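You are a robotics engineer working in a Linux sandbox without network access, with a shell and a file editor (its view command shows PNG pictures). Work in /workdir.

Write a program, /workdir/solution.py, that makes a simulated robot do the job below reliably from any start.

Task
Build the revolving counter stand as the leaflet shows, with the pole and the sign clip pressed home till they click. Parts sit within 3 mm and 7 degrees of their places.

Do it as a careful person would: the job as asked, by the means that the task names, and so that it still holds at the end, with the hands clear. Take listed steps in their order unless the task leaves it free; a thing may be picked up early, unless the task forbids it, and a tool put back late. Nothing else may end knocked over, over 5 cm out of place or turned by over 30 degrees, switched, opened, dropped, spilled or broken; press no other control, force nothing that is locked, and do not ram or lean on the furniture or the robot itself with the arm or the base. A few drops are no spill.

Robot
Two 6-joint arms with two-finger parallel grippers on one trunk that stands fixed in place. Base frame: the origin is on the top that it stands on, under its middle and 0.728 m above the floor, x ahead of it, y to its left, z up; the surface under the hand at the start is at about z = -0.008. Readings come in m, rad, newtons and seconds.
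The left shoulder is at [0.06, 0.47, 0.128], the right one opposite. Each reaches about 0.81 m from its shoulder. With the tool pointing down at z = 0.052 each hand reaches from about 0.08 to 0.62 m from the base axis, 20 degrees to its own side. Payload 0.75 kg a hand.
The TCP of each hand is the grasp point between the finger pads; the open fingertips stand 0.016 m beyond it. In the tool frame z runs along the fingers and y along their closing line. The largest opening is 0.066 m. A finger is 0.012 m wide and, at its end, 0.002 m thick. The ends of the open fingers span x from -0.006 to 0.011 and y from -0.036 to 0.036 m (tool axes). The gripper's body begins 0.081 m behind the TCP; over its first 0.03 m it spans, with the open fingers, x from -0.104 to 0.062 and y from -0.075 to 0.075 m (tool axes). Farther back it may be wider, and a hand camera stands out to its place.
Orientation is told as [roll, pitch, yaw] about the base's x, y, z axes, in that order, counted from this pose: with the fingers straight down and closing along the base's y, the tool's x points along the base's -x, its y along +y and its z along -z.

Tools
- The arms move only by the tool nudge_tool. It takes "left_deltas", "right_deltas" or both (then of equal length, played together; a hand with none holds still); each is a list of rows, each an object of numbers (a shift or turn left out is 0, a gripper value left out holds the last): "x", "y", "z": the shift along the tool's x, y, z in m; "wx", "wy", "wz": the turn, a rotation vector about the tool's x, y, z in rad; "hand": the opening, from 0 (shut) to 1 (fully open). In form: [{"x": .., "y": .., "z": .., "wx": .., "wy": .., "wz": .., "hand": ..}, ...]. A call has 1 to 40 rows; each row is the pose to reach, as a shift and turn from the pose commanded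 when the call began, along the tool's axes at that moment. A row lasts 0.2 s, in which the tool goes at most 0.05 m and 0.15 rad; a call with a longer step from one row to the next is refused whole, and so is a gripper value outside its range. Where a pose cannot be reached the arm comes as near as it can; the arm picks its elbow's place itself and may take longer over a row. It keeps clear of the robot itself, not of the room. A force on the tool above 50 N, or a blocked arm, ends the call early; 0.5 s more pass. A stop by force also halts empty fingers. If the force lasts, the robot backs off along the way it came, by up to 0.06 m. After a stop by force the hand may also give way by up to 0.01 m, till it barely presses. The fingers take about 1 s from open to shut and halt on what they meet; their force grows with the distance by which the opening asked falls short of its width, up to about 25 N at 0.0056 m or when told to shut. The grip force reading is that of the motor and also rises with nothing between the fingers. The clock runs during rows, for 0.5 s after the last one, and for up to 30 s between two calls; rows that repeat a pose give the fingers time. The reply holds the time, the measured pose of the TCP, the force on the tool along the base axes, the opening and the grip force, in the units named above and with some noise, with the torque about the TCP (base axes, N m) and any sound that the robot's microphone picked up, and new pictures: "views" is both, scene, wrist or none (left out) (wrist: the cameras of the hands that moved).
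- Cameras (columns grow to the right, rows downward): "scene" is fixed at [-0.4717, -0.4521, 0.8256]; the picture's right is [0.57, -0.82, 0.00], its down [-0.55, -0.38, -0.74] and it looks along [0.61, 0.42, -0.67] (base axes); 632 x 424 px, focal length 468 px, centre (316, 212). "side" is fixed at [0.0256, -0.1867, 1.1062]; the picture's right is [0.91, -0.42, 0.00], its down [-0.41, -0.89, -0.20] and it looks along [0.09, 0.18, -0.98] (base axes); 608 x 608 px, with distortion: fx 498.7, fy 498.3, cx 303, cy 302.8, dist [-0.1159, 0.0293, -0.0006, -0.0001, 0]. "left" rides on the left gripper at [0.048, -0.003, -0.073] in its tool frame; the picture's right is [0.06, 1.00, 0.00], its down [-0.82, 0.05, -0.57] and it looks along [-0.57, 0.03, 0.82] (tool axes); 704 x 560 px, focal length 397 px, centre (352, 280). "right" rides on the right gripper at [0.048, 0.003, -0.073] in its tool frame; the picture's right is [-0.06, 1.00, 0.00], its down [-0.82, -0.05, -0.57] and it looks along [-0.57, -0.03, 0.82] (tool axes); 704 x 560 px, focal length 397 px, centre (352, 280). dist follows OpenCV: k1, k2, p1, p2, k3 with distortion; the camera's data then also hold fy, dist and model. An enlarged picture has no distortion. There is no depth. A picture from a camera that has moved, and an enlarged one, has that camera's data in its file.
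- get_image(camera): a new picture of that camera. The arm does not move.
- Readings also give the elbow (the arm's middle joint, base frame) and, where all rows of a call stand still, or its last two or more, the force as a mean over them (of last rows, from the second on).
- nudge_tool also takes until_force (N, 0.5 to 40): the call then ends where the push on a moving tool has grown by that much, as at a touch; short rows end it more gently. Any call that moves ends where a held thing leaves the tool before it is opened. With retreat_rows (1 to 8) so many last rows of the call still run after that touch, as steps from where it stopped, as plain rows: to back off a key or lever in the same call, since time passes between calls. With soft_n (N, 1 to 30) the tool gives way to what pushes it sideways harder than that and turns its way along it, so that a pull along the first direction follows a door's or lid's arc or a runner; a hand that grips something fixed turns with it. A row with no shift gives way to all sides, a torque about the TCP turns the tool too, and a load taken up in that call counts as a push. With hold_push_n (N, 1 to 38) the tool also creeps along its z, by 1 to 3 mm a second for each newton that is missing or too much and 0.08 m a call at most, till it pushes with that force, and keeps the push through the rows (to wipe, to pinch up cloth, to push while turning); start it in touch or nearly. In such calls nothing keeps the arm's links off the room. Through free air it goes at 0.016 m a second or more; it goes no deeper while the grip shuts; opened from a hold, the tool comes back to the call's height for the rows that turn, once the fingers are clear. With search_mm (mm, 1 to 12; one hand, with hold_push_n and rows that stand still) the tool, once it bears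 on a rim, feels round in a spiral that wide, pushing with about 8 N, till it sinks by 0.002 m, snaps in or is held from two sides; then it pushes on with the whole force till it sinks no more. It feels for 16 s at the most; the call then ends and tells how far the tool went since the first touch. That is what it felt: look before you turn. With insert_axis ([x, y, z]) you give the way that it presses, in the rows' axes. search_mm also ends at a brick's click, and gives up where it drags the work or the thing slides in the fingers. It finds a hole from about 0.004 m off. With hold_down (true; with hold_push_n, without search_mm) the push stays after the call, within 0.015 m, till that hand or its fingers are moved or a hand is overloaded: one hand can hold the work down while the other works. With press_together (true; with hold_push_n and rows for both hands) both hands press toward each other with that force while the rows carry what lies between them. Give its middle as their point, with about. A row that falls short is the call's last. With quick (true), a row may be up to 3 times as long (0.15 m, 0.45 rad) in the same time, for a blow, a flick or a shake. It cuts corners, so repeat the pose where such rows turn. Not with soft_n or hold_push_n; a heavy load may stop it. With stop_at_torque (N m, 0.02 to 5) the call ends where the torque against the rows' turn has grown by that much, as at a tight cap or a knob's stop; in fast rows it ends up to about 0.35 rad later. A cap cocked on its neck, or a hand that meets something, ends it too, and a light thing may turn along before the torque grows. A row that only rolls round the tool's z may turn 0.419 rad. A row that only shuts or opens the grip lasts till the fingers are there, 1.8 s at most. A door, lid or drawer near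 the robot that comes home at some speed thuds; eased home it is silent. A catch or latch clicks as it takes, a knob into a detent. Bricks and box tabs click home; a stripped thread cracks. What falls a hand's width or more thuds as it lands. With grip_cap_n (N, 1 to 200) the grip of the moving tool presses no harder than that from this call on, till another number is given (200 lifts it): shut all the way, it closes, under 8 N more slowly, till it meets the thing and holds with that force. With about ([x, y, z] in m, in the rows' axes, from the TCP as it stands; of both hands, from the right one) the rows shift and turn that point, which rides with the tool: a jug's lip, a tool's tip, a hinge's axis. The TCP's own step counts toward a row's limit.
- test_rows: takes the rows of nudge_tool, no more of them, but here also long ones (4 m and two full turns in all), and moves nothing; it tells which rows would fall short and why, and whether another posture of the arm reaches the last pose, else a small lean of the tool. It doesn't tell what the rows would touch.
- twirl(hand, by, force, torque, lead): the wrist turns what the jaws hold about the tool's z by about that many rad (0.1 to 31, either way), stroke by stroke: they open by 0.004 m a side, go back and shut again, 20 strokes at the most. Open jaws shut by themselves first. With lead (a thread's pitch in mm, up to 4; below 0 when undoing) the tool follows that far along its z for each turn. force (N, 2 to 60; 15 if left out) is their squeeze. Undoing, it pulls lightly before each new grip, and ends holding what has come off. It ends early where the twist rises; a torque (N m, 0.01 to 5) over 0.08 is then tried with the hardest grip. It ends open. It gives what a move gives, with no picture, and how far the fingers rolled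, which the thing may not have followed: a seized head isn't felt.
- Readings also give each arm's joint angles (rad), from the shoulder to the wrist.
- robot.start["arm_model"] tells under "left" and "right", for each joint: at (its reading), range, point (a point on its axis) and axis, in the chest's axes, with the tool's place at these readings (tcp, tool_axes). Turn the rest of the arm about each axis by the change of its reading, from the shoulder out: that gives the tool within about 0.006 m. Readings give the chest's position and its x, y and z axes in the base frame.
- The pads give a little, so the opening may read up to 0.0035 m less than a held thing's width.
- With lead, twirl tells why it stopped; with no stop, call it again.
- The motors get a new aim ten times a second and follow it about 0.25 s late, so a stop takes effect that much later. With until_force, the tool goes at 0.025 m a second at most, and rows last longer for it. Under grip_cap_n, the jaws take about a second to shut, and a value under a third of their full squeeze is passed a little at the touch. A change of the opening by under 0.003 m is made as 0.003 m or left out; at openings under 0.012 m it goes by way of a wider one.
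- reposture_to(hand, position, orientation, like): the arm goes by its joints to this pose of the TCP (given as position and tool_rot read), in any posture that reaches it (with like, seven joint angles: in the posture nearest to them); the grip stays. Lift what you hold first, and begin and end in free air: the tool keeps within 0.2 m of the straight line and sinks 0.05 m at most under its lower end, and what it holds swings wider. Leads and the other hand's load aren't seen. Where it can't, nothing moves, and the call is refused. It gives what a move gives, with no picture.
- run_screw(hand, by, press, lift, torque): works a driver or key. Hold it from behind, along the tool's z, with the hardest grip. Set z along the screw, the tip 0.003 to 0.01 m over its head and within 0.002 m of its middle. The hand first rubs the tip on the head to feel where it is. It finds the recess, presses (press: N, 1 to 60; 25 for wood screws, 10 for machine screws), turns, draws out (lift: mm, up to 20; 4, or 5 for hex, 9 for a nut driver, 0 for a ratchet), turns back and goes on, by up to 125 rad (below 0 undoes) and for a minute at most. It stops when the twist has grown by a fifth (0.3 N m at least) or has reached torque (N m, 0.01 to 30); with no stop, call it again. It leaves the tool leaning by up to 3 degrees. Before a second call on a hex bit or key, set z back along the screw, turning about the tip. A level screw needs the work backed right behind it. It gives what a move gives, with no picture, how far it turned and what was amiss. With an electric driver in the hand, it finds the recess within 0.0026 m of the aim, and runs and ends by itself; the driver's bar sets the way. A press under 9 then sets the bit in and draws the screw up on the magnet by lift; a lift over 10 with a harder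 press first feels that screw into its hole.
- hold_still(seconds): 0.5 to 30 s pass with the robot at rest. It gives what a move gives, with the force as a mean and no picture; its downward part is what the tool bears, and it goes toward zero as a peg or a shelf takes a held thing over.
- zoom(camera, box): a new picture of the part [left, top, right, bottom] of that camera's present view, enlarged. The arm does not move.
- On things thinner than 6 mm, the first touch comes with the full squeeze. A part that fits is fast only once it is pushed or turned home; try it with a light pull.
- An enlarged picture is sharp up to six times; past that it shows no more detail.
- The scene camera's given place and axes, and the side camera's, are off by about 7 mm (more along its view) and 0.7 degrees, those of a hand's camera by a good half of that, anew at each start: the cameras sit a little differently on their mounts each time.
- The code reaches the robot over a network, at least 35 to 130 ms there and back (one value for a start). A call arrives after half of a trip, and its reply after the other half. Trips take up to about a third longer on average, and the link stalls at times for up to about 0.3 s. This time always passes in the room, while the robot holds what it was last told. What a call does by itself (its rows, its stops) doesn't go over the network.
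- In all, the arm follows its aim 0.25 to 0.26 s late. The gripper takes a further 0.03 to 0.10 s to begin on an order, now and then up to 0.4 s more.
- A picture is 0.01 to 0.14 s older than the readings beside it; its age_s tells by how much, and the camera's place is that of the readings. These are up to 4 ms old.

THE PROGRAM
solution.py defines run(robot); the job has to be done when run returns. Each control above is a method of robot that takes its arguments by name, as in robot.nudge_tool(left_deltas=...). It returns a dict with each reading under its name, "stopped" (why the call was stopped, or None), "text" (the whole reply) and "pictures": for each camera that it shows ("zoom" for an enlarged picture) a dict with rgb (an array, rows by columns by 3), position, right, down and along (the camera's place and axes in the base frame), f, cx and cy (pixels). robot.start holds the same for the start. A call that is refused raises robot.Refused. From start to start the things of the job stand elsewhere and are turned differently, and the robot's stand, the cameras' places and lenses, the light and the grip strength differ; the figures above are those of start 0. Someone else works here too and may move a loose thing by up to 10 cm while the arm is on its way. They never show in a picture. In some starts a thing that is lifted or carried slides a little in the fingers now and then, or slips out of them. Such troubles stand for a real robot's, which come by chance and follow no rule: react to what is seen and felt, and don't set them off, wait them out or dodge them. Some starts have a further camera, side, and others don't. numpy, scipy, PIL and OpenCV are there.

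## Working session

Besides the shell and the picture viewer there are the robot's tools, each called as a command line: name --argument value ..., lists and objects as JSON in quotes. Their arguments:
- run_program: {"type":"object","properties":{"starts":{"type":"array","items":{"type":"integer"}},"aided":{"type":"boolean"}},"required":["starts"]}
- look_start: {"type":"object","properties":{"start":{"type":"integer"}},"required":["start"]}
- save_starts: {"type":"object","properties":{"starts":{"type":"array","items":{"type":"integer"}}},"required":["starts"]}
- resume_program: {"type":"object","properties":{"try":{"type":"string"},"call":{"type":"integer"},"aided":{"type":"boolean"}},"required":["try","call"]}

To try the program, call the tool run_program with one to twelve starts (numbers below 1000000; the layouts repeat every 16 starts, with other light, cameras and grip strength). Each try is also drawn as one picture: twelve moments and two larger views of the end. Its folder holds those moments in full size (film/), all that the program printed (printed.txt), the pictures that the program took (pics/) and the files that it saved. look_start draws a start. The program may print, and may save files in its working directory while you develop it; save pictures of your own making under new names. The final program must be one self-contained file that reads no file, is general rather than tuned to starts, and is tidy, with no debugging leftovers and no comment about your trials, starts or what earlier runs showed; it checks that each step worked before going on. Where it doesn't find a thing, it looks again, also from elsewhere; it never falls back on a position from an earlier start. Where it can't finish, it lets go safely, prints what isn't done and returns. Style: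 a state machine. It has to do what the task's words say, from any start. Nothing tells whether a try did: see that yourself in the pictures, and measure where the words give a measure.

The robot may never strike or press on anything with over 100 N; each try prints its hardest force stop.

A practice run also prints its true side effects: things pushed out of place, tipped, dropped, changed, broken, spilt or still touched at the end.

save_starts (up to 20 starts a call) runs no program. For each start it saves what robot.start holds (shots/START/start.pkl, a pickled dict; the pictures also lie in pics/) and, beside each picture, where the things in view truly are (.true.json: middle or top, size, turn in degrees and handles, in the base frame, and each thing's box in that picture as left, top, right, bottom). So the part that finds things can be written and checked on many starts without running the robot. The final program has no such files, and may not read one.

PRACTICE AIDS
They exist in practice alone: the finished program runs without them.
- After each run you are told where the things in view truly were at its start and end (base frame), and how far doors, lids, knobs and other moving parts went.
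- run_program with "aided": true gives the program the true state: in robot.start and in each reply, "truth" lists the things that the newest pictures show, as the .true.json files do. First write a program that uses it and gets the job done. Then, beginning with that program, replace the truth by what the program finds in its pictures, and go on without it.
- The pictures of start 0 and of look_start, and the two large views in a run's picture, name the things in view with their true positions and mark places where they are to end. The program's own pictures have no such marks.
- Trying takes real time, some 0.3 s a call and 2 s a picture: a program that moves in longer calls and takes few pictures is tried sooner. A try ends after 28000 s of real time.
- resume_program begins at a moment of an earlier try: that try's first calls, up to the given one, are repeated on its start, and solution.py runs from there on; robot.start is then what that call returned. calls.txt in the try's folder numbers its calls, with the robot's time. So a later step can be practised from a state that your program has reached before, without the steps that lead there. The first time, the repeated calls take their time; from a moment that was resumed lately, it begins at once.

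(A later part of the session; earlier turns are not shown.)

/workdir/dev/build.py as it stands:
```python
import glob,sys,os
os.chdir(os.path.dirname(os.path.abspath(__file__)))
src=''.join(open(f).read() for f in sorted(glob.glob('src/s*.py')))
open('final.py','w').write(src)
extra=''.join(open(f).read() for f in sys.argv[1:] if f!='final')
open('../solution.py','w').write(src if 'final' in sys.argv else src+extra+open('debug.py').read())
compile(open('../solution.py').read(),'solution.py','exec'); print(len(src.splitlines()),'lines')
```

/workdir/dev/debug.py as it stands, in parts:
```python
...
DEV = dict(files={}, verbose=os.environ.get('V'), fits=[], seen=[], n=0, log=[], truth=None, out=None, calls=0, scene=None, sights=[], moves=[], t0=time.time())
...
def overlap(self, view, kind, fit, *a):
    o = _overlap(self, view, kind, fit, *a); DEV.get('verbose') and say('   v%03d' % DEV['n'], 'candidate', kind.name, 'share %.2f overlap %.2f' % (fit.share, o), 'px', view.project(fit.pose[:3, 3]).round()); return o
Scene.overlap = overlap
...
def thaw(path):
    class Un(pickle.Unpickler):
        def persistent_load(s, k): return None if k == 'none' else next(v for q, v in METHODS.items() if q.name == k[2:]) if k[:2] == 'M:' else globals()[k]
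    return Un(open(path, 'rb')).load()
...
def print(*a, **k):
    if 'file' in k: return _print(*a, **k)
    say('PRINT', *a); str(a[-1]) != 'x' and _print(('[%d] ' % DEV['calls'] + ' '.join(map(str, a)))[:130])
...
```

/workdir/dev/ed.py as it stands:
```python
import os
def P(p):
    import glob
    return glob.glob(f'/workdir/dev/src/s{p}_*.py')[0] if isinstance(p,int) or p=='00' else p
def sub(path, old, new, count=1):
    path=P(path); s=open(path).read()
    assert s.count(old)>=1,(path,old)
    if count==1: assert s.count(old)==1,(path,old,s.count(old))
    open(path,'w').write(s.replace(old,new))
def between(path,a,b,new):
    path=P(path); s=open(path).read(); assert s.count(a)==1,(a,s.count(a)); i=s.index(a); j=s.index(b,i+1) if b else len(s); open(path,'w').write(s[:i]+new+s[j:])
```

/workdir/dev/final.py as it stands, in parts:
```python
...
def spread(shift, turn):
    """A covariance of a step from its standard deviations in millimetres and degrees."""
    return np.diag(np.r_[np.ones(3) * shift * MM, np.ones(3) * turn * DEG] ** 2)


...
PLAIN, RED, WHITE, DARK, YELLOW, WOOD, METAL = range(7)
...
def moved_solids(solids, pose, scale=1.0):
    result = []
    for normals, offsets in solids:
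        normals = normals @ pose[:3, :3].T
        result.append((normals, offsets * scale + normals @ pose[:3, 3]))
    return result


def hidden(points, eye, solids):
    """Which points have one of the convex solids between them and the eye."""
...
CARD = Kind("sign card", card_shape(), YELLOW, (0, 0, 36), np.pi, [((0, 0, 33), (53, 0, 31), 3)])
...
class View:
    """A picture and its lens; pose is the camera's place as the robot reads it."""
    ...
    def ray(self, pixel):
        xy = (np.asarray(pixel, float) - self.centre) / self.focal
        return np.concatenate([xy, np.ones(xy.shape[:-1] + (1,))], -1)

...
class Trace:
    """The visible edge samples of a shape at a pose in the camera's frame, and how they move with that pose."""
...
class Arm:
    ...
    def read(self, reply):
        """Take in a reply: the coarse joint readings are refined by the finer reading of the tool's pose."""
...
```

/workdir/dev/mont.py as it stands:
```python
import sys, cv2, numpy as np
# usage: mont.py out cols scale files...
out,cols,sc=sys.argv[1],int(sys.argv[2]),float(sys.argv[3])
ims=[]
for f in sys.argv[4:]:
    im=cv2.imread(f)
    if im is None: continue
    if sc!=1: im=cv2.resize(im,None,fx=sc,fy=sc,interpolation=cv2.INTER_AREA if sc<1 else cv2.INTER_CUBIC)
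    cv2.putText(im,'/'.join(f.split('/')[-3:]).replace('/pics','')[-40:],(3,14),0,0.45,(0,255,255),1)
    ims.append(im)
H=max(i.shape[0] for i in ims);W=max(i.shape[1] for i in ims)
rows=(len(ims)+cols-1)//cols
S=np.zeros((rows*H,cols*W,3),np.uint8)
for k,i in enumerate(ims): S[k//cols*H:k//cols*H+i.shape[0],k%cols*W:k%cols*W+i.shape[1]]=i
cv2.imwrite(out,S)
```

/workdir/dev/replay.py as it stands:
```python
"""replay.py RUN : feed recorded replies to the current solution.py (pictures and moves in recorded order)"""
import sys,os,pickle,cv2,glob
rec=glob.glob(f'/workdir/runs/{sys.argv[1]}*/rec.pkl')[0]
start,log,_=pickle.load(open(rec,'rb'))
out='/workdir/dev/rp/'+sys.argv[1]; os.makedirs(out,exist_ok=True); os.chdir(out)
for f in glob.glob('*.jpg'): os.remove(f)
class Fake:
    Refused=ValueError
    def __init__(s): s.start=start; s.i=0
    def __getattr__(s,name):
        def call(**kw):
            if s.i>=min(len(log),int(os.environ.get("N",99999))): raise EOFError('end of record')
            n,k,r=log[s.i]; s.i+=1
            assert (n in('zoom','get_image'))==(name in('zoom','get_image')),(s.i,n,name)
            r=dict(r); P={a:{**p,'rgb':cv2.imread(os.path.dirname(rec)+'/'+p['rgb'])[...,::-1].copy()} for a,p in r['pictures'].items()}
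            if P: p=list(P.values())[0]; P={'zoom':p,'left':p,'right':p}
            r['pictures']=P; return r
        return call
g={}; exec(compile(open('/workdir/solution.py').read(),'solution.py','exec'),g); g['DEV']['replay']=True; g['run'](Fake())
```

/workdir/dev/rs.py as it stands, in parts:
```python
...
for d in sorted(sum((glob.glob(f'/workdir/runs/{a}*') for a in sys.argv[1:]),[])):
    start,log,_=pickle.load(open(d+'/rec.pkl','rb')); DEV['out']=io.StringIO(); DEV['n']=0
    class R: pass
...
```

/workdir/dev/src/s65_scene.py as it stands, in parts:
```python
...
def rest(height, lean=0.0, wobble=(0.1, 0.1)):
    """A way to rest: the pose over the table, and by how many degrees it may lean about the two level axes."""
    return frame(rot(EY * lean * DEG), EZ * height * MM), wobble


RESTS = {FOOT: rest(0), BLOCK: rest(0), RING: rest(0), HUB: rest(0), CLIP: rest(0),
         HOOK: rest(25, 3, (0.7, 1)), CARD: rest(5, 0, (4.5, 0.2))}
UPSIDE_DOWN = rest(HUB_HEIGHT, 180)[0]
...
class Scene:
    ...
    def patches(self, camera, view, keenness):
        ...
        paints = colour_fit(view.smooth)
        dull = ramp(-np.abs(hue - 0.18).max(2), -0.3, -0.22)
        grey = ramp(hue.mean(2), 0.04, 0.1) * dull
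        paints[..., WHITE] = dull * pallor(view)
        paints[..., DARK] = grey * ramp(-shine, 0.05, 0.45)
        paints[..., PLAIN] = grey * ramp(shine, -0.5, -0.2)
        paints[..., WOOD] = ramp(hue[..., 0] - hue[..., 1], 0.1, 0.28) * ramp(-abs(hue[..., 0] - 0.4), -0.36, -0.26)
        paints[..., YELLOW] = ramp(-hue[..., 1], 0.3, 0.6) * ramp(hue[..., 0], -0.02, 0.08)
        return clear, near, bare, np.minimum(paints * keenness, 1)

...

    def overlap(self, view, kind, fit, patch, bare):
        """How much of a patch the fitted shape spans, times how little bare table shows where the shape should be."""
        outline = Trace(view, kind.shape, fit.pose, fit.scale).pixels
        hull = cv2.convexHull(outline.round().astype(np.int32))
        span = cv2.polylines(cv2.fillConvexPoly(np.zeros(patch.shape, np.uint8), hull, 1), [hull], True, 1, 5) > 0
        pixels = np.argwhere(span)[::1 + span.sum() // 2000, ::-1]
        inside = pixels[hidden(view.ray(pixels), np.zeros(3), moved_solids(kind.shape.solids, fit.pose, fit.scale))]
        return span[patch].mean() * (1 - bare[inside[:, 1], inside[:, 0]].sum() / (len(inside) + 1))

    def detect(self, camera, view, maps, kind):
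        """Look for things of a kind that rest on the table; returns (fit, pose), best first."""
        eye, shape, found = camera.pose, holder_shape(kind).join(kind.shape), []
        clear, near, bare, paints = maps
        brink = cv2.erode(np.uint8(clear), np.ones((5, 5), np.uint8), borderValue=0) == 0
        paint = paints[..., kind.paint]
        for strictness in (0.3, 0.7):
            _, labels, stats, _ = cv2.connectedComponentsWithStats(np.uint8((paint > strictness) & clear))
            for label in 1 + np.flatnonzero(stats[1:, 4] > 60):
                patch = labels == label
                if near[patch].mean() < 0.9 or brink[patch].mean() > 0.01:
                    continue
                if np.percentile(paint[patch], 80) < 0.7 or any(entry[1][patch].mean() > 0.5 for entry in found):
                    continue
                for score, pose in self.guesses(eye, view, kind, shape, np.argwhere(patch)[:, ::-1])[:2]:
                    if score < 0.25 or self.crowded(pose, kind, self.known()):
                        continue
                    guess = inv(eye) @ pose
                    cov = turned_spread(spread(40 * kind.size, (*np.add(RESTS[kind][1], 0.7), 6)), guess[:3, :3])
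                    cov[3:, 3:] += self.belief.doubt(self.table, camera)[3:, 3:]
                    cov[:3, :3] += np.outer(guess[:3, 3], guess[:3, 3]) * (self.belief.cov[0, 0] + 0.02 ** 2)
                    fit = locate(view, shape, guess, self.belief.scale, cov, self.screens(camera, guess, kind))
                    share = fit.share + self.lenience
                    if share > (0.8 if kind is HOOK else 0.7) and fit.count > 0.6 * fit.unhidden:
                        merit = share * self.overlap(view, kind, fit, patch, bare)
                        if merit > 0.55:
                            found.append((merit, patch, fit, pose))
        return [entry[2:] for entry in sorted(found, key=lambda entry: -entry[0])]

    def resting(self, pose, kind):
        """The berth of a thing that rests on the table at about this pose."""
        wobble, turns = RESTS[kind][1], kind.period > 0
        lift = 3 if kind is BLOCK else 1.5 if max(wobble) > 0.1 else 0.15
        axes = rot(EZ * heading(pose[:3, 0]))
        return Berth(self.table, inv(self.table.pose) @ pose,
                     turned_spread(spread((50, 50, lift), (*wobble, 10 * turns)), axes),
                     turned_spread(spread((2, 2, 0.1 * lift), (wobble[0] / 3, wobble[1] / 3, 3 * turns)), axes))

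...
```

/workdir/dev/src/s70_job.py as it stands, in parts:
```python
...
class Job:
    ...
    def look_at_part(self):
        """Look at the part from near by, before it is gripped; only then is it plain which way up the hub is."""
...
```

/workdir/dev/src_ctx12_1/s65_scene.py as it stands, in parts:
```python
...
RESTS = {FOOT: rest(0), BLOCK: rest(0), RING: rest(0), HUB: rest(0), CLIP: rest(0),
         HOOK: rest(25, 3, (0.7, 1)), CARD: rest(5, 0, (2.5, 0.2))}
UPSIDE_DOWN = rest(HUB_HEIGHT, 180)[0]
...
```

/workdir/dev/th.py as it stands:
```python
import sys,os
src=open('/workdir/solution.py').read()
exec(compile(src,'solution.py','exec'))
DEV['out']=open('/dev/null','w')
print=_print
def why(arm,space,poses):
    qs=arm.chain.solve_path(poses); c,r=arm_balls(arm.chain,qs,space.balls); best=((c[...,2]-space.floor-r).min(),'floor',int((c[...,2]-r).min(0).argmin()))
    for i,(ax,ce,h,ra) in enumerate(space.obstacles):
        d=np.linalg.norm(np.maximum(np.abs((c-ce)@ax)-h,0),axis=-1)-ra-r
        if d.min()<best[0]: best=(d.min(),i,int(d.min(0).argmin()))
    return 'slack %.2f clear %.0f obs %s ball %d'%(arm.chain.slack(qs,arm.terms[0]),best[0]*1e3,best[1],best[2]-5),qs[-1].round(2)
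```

View /workdir/dev/m.png

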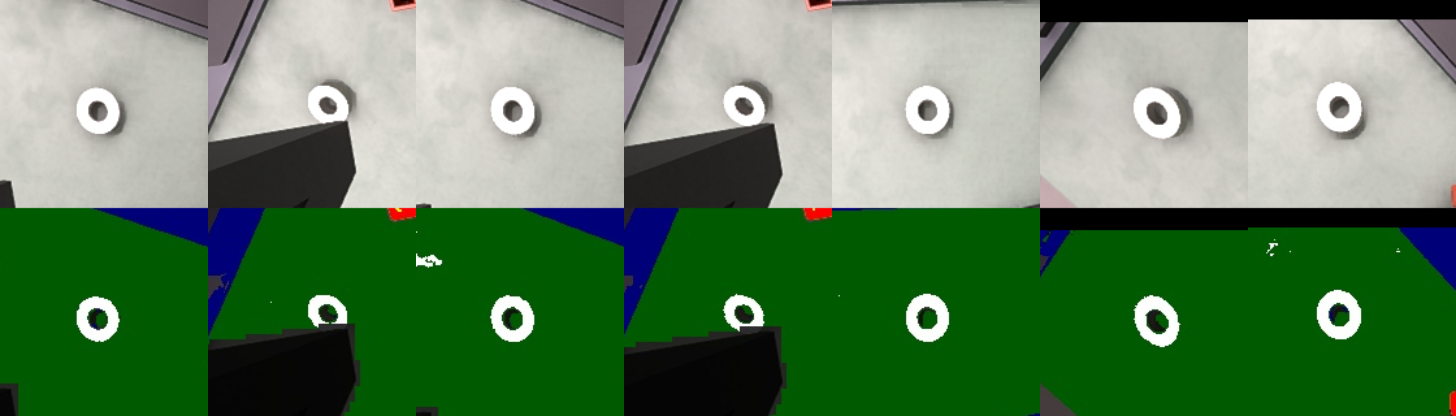

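```bash
cd /workdir/dev && N=30 V=1 python3 replay.py 049_start179 >/dev/null 2>&1; grep "candidate" rp/049_start179/log.txt | sed 's/  */ /g'; grep -h "leaflet off" /workdir/runs/049*/log.txt | sed 's/  */ /g'; cat rscan.sh rall.sh; ls /workdir/runs | grep -c .; python3 mont.py m.png 2 0.8 /workdir/runs/049_start179/{c009.png,p004.jpg,c011.png,p005.jpg}
```

```text
[ 7] v003 candidate hook share 0.88 overlap 1.00 px [454. 155.]
[ 7] v003 candidate hook share 0.88 overlap 1.00 px [454. 155.]
[ 7] v003 candidate hook share 0.88 overlap 1.00 px [467. 202.]
[ 7] v003 candidate hook share 0.88 overlap 1.00 px [467. 202.]
[ 7] v003 candidate hook share 0.88 overlap 0.99 px [479. 245.]
[ 7] v003 candidate hook share 0.88 overlap 0.99 px [479. 245.]
[ 7] v003 candidate hook share 0.88 overlap 1.00 px [491. 286.]
[ 7] v003 candidate sign clip share 0.85 overlap 1.00 px [383. 340.]
[ 7] v003 candidate sign clip share 0.73 overlap 1.00 px [383. 340.]
[ 7] v003 candidate sign card share 0.91 overlap 0.76 px [283. 248.]
[ 7] v003 candidate sign card share 0.91 overlap 0.76 px [281. 246.]
[ 9] v004 candidate foot share 0.86 overlap 0.98 px [396. 329.]
[ 18] v008 candidate hub share 0.83 overlap 1.00 px [394. 146.]
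[ 18] v008 candidate hub share 0.82 overlap 1.00 px [394. 147.]
[ 18] v008 candidate bearing ring share 0.86 overlap 0.12 px [275. 115.]
[ 18] v008 candidate bearing ring share 0.86 overlap 0.12 px [275. 115.]
[ 22] v010 candidate pole's block share 0.75 overlap 0.92 px [407. 84.]
[ 28] v013 candidate bearing ring share 0.86 overlap 0.09 px [271. 96.]
[ 28] v013 candidate bearing ring share 0.86 overlap 0.09 px [271. 96.]
[356] leaflet off [ 5. 10.1] dyaw -0.5 dwidth -11.6
[366] leaflet off [-6. 0.4] dyaw -0.0 dwidth -9.4
[370] leaflet off [3.5 6.8] dyaw 0.5 dwidth 7.8
[394] leaflet off [-0.7 26.2] dyaw 0.2 dwidth -54.5
[359] leaflet off [ 1.9 -7.5] dyaw 0.0 dwidth -10.9
[343] leaflet off [ 2.4 11.5] dyaw 0.3 dwidth -24.1
[346] leaflet off [ 3.4 -4.6] dyaw -0.8 dwidth -21.5
[357] leaflet off [ 4.9 34. ] dyaw -0.6 dwidth -74.8
[686] leaflet off [-2.9 -3.9] dyaw -0.1 dwidth -8.4
[368] leaflet off [-4.8 13.6] dyaw 0.4 dwidth -8.6
[354] leaflet off [-8.4 5.4] dyaw -0.9 dwidth 5.2
[357] leaflet off [4.1 2.3] dyaw -1.6 dwidth -1.5
cd /workdir/dev; ls -d ../runs/${1:-02[2-5]}_* | xargs -n1 basename | N=26 OMP_NUM_THREADS=1 xargs -P2 -n1 python3 replay.py > /dev/null; for d in rp/${1:-02[2-5]}_*; do echo $d $(grep -cE "yaw.*tilt" $d/log.txt) $(grep -E "== find" $d/log.txt | cut -c10-20) $(grep -m1 -E "sign card" $d/log.txt | cut -c8-60) $(grep -E "sign card.*yaw" $d/log.txt | cut -c45-); done
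cd /workdir/dev
ls -d ../runs/01[12]_* | xargs -n1 basename | xargs -P2 -n1 python3 replay.py
for d in rp/01[12]_*; do echo $d; grep -A20 'scale' $d/log.txt | grep -v offsets | cut -c7-100 | sed 's/yaw.*tilt/t/; s/\[.*\] t/ t/' | tr '\n' ';' | sed 's/  */ /g'; echo; done
216
```

View /workdir/dev/m.png

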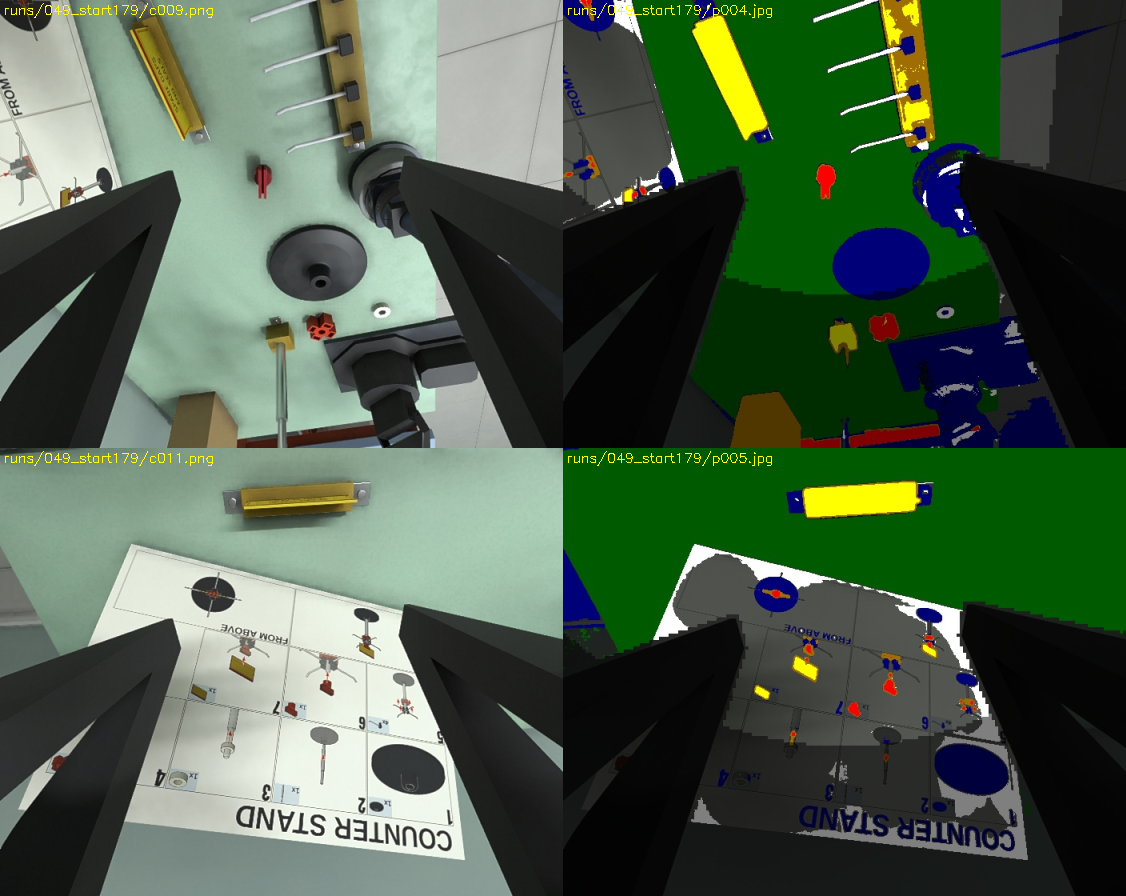

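```bash
cd /workdir/dev && python3 - <<'E'
from ed import *
sub(65,"        return clear, near, bare, np.minimum(paints * keenness, 1)","        return clear, near, bare & (paints[..., WHITE] < 0.5), np.minimum(paints * keenness, 1)")
import pickle,glob
for d in sorted(glob.glob('/workdir/runs/049*')):
    s=pickle.load(open(d+'/rec.pkl','rb'))[0]
    print(d[-3:],[(e['centre'],e['size'],e['yaw']) for e in s['truth'] if e['name']=='leaflet'])
E
python3 build.py; (python3 rs.py 049 040 034 > /tmp/a0 2>&1 &  python3 rs.py 038 039 033 028 027 026 > /tmp/a1 2>&1; wait); cat /tmp/a0 /tmp/a1 | sed 's/  */ /g;s/[(),'"'"']//g' | awk '{print}' > /tmp/a; grep -c . /tmp/a; grep -v "missing \[\]" /tmp/a; awk '{print $5}' /tmp/a | sort -n | sed -n '1p;$p'
```

```text
171 [([0.479, -0.118, 0.125], [0.395, 0.181, 0.25], -72.0)]
172 [([0.462, -0.238, 0.121], [0.389, 0.178, 0.246], -105.0)]
173 [([0.443, -0.221, 0.131], [0.421, 0.193, 0.266], -98.0)]
174 [([0.434, -0.28, 0.131], [0.444, 0.204, 0.281], -77.0)]
175 [([0.396, -0.258, 0.121], [0.399, 0.183, 0.252], -89.0)]
176 [([0.423, -0.351, 0.134], [0.449, 0.206, 0.284], -101.0)]
177 [([0.452, -0.208, 0.125], [0.422, 0.193, 0.266], -92.0)]
178 [([0.41, -0.336, 0.136], [0.454, 0.208, 0.287], -84.0)]
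179 [([0.426, -0.243, 0.123], [0.421, 0.193, 0.266], -108.0)]
180 [([0.458, -0.222, 0.122], [0.4, 0.184, 0.253], -75.0)]
181 [([0.43, -0.136, 0.135], [0.439, 0.201, 0.277], -98.0)]
182 [([0.44, -0.166, 0.132], [0.422, 0.193, 0.266], -92.0)]
2242 lines
65
122 missing [hub] scale -0.008 maxoff [ 4.2 2.8 10.7] card [0.96 2.1]
153 missing [sign card] scale -0.009 maxoff [5.1 4.4 6.8] card []
t86 missing [sign card] scale -0.004 maxoff [11.5 5.2 6.6] card []
Traceback most recent call last:
 File "/workdir/dev/rs.py" line 7 in <module>
 startlog_=pickle.loadopend+/rec.pklrb; DEV[out]=io.StringIO; DEV[n]=0
 ~~~~^^^^^^^^^^^^^^^^^^^
FileNotFoundError: [Errno 2] No such file or directory: /workdir/runs/033_start110/rec.pkl
-0.022
such
```

```bash
cd /workdir/dev && cat src_ctx12_1/s*.py debug.py > /tmp/old.py; S=/tmp/old.py python3 rs.py 034_start122 040_start153 028_start86 039_start137; python3 rs.py 039_start137; for r in 034_start122 040_start153; do N=26 V=1 python3 replay.py $r >/dev/null 2>&1; grep "candidate \(hub\|sign card\)" rp/$r/log.txt | sed 's/  */ /g'; grep -h -A0 "== find\|== approach pole" /workdir/runs/$r/log.txt | head -3; done
```

```text
t86 missing [] scale -0.004 maxoff [11.5  5.7  6.2] card [('0.92', '4.3'), ('0.94', '0.8')]
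122 missing ['hub'] scale -0.004 maxoff [4.1 2.3 8. ] card [('0.92', '2.5')]
137 missing ['bearing ring'] scale -0.011 maxoff [8.1 3.9 7.5] card [('0.80', '3.1'), ('0.96', '0.9')]
153 missing [] scale -0.008 maxoff [8.2 4.7 6.5] card [('0.92', '1.9'), ('0.96', '0.5')]
137 missing [] scale -0.011 maxoff [8.4 3.9 7.8] card [('0.80', '2.7'), ('0.96', '1.0')]
[ 11] v005 candidate sign card share 0.96 overlap 0.97 px [295. 67.]
[ 11] v005 candidate sign card share 0.94 overlap 0.79 px [300. 70.]
[ 26] == approach pole
[ 11] v005 candidate sign card share 0.94 overlap 0.26 px [345. 126.]
[ 11] v005 candidate sign card share 0.89 overlap 0.40 px [339. 122.]
[ 11] v005 candidate sign card share 0.94 overlap 0.30 px [345. 126.]
[ 11] v005 candidate sign card share 0.91 overlap 0.41 px [342. 123.]
[ 22] v010 candidate hub share 0.90 overlap 1.00 px [540. 53.]
[ 22] v010 candidate hub share 0.90 overlap 1.00 px [540. 53.]
[ 26] == find 
--
[ 32] == approach pole
```

```bash
cd /workdir/dev && grep -h " hub " /workdir/runs/034_start122/log.txt | head -3; grep -h "sign card" /workdir/runs/040_start153/log.txt | head -3;  python3 mont.py m.png 3 0.7 rp/034_start122/{p008.jpg,p009.jpg} /workdir/runs/034_start122/c018.png rp/040_start153/{p003.jpg,p005.jpg} /workdir/runs/040_start153/c011.png
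```

```text
[ 18]    v008 l hub          share 0.72 n 157 surprise 2.6 moved [-1.3 -0.6  0.3] [-0.4 -0.4 -2.5] off [-4.1  3.  -8.2]
[ 22]    v010 l hub          share 0.60 n 136 surprise 1.1 moved [ 0.7 -1.4 -0.3] [-0.1  0.1 -1. ] off [-5.8  3.2 -8.4]
[ 22]        NOT SEEN hub 0 of 1 [0.6] max 0.60
[ 31]    v014 r sign card    share 0.95 n 149 surprise 2.7 moved [ -1.7 -11.3   0.7] [ 6.  -0.4 -9.8] off [10.5  4.1 -5.8]
[364] == choose_hand sign card
[365] == approach sign card
```

View /workdir/dev/m.png

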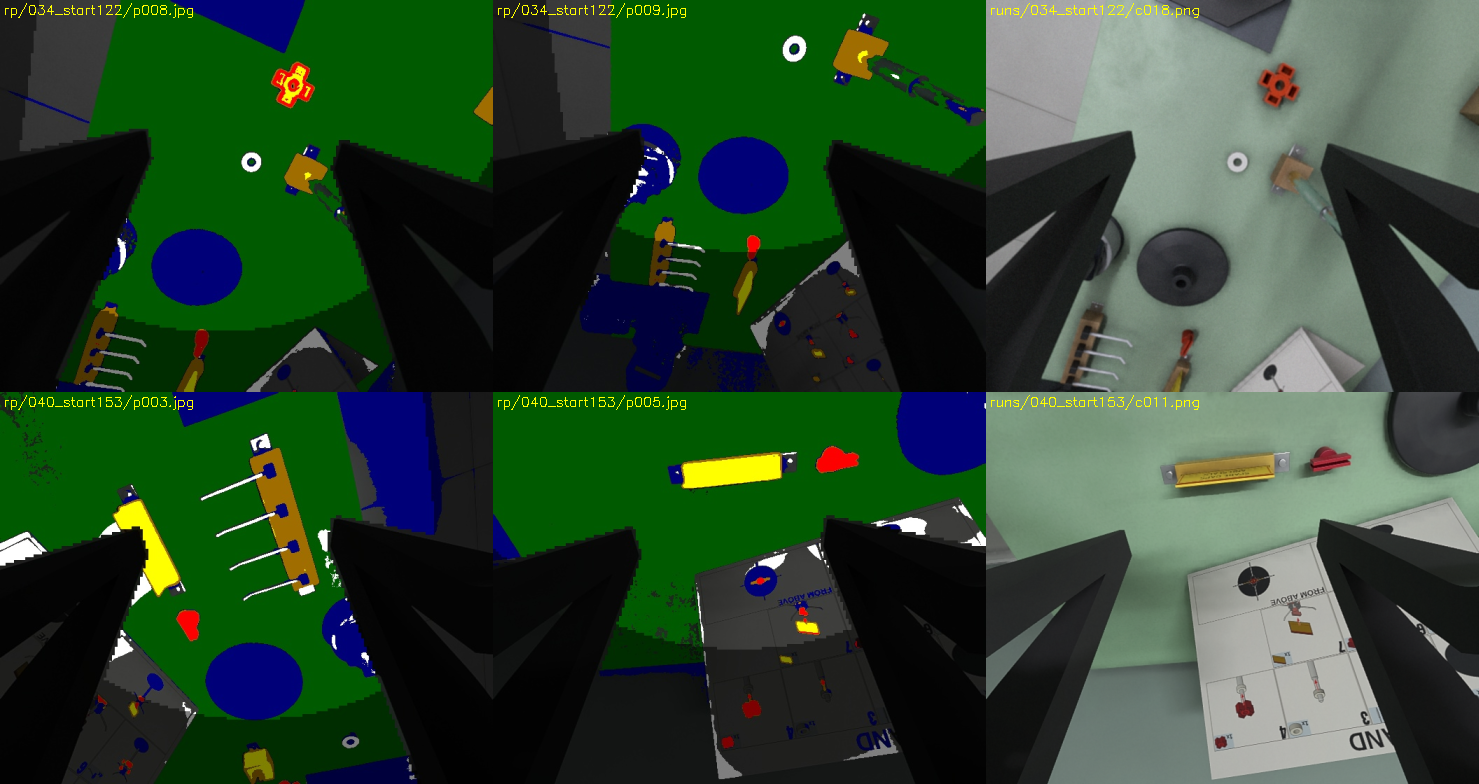

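```bash
cd /workdir/dev && python3 - <<'E'
from ed import *
sub(65,"CARD: rest(5, 0, (4.5, 0.2))","CARD: rest(5, 0, (2.5, 0.2))")
sub(65,"spread((2, 2, 0.1 * lift), (wobble[0] / 3, wobble[1] / 3, 3 * turns))","spread((2, 2, 0.1 * lift), (0.7 * wobble[0], wobble[1] / 3, 3 * turns))")
E
python3 build.py; cat > e_tmp.py <<'E'
exec(open('th.py').read())
d='/workdir/runs/049_start171'; os.chdir('/tmp'); DEV['out']=sys.stdout
start,log,_=pickle.load(open(d+'/rec.pkl','rb'))
job=thaw(d+'/job312.pkl'); sc=DEV['scene']=job.scene; arm=job.arm; arm.read(log[312][2]); r=log[313][2]; DEV['seen']=r['truth']
job.part.slack=sc.resting(job.part.pose,CARD).slack
p=r['pictures']['right']; view=View({**p,'rgb':cv2.imread(d+'/'+p['rgb'])[...,::-1].copy()}); arm.camera.picture=lambda:view
job.look_at_part()
E
python3 e_tmp.py;  python3 rs.py 040_start153 028_start86; awk 'length>120' src/*.py
```

```text
2242 lines
[  0]    v001 r sign card    share 0.83 n 103 surprise 3.6 moved [-4.9 -0.4  6.8] [-8.2 -1.6 10.4] off [12.  12.8  0.9]
[  0]        TRIAL sign card 2 of 3 [0.57 0.55 0.83] max 0.83
t86 missing [] scale -0.004 maxoff [11.4  5.8  5.9] card [('0.92', '4.1'), ('0.92', '0.9')]
153 missing ['sign card'] scale -0.008 maxoff [5.2 4.4 6.7] card []
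```

```bash
cd /workdir/dev && python3 - <<'E'
from ed import *
sub(65,"def overlap(self, view, kind, fit, patch, bare):","def overlap(self, view, shape, fit, patch, bare):")
sub(65,"""        outline = Trace(view, kind.shape, fit.pose, fit.scale).pixels
""","""        outline = Trace(view, shape, fit.pose, fit.scale).pixels
        solids = moved_solids(shape.solids, fit.pose, fit.scale)
""")
sub(65,"""        inside = pixels[hidden(view.ray(pixels), np.zeros(3), moved_solids(kind.shape.solids, fit.pose, fit.scale))]
        return span[patch].mean() * (1""","""        inside = pixels[hidden(view.ray(pixels), np.zeros(3), solids)]
        spanned = span[patch] | hidden(view.ray(np.argwhere(patch)[:, ::-1]), np.zeros(3), solids)
        return spanned.mean() * (1""")
sub(65,"self.overlap(view, kind, fit, patch, bare)","self.overlap(view, shape, fit, patch, bare)")
s=open('debug.py').read().replace("'candidate', kind.name,","'candidate', len(kind.samples),"); open('debug.py','w').write(s)
E
python3 build.py; (python3 rs.py 049 040 034 > /tmp/a0 2>&1 &  python3 rs.py 038 039 028 027 026 > /tmp/a1 2>&1; wait); cat /tmp/a0 /tmp/a1 | sed 's/  */ /g;s/[(),'"'"']//g' > /tmp/a; grep -c . /tmp/a; grep -v "missing \[\]" /tmp/a; grep -E "maxoff \[[^]]*(1[2-9]|[2-9][0-9])\." /tmp/a
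```

```text
2244 lines
Still running in the background as job /tmp/bash_jobs.1000/d3cf5f670fff (pid 16457).
```

```bash
cat /tmp/bash_jobs.1000/d3cf5f670fff/stdout /tmp/bash_jobs.1000/d3cf5f670fff/stderr; cd /workdir/dev; rm -rf /tmp/rs[0-9]*; df -h /workdir | tail -1; cp -r src src_ctx13_0
```

```text
2244 lines
84
153 missing [] scale -0.008 maxoff [12.3 4.7 6.5] card [0.90 4.8 0.97 2.0]
137 missing [] scale -0.012 maxoff [12.2 4.7 7.5] card [0.95 5.2 0.93 0.9]
/dev/vda        252G   25G   58G  30% /
```

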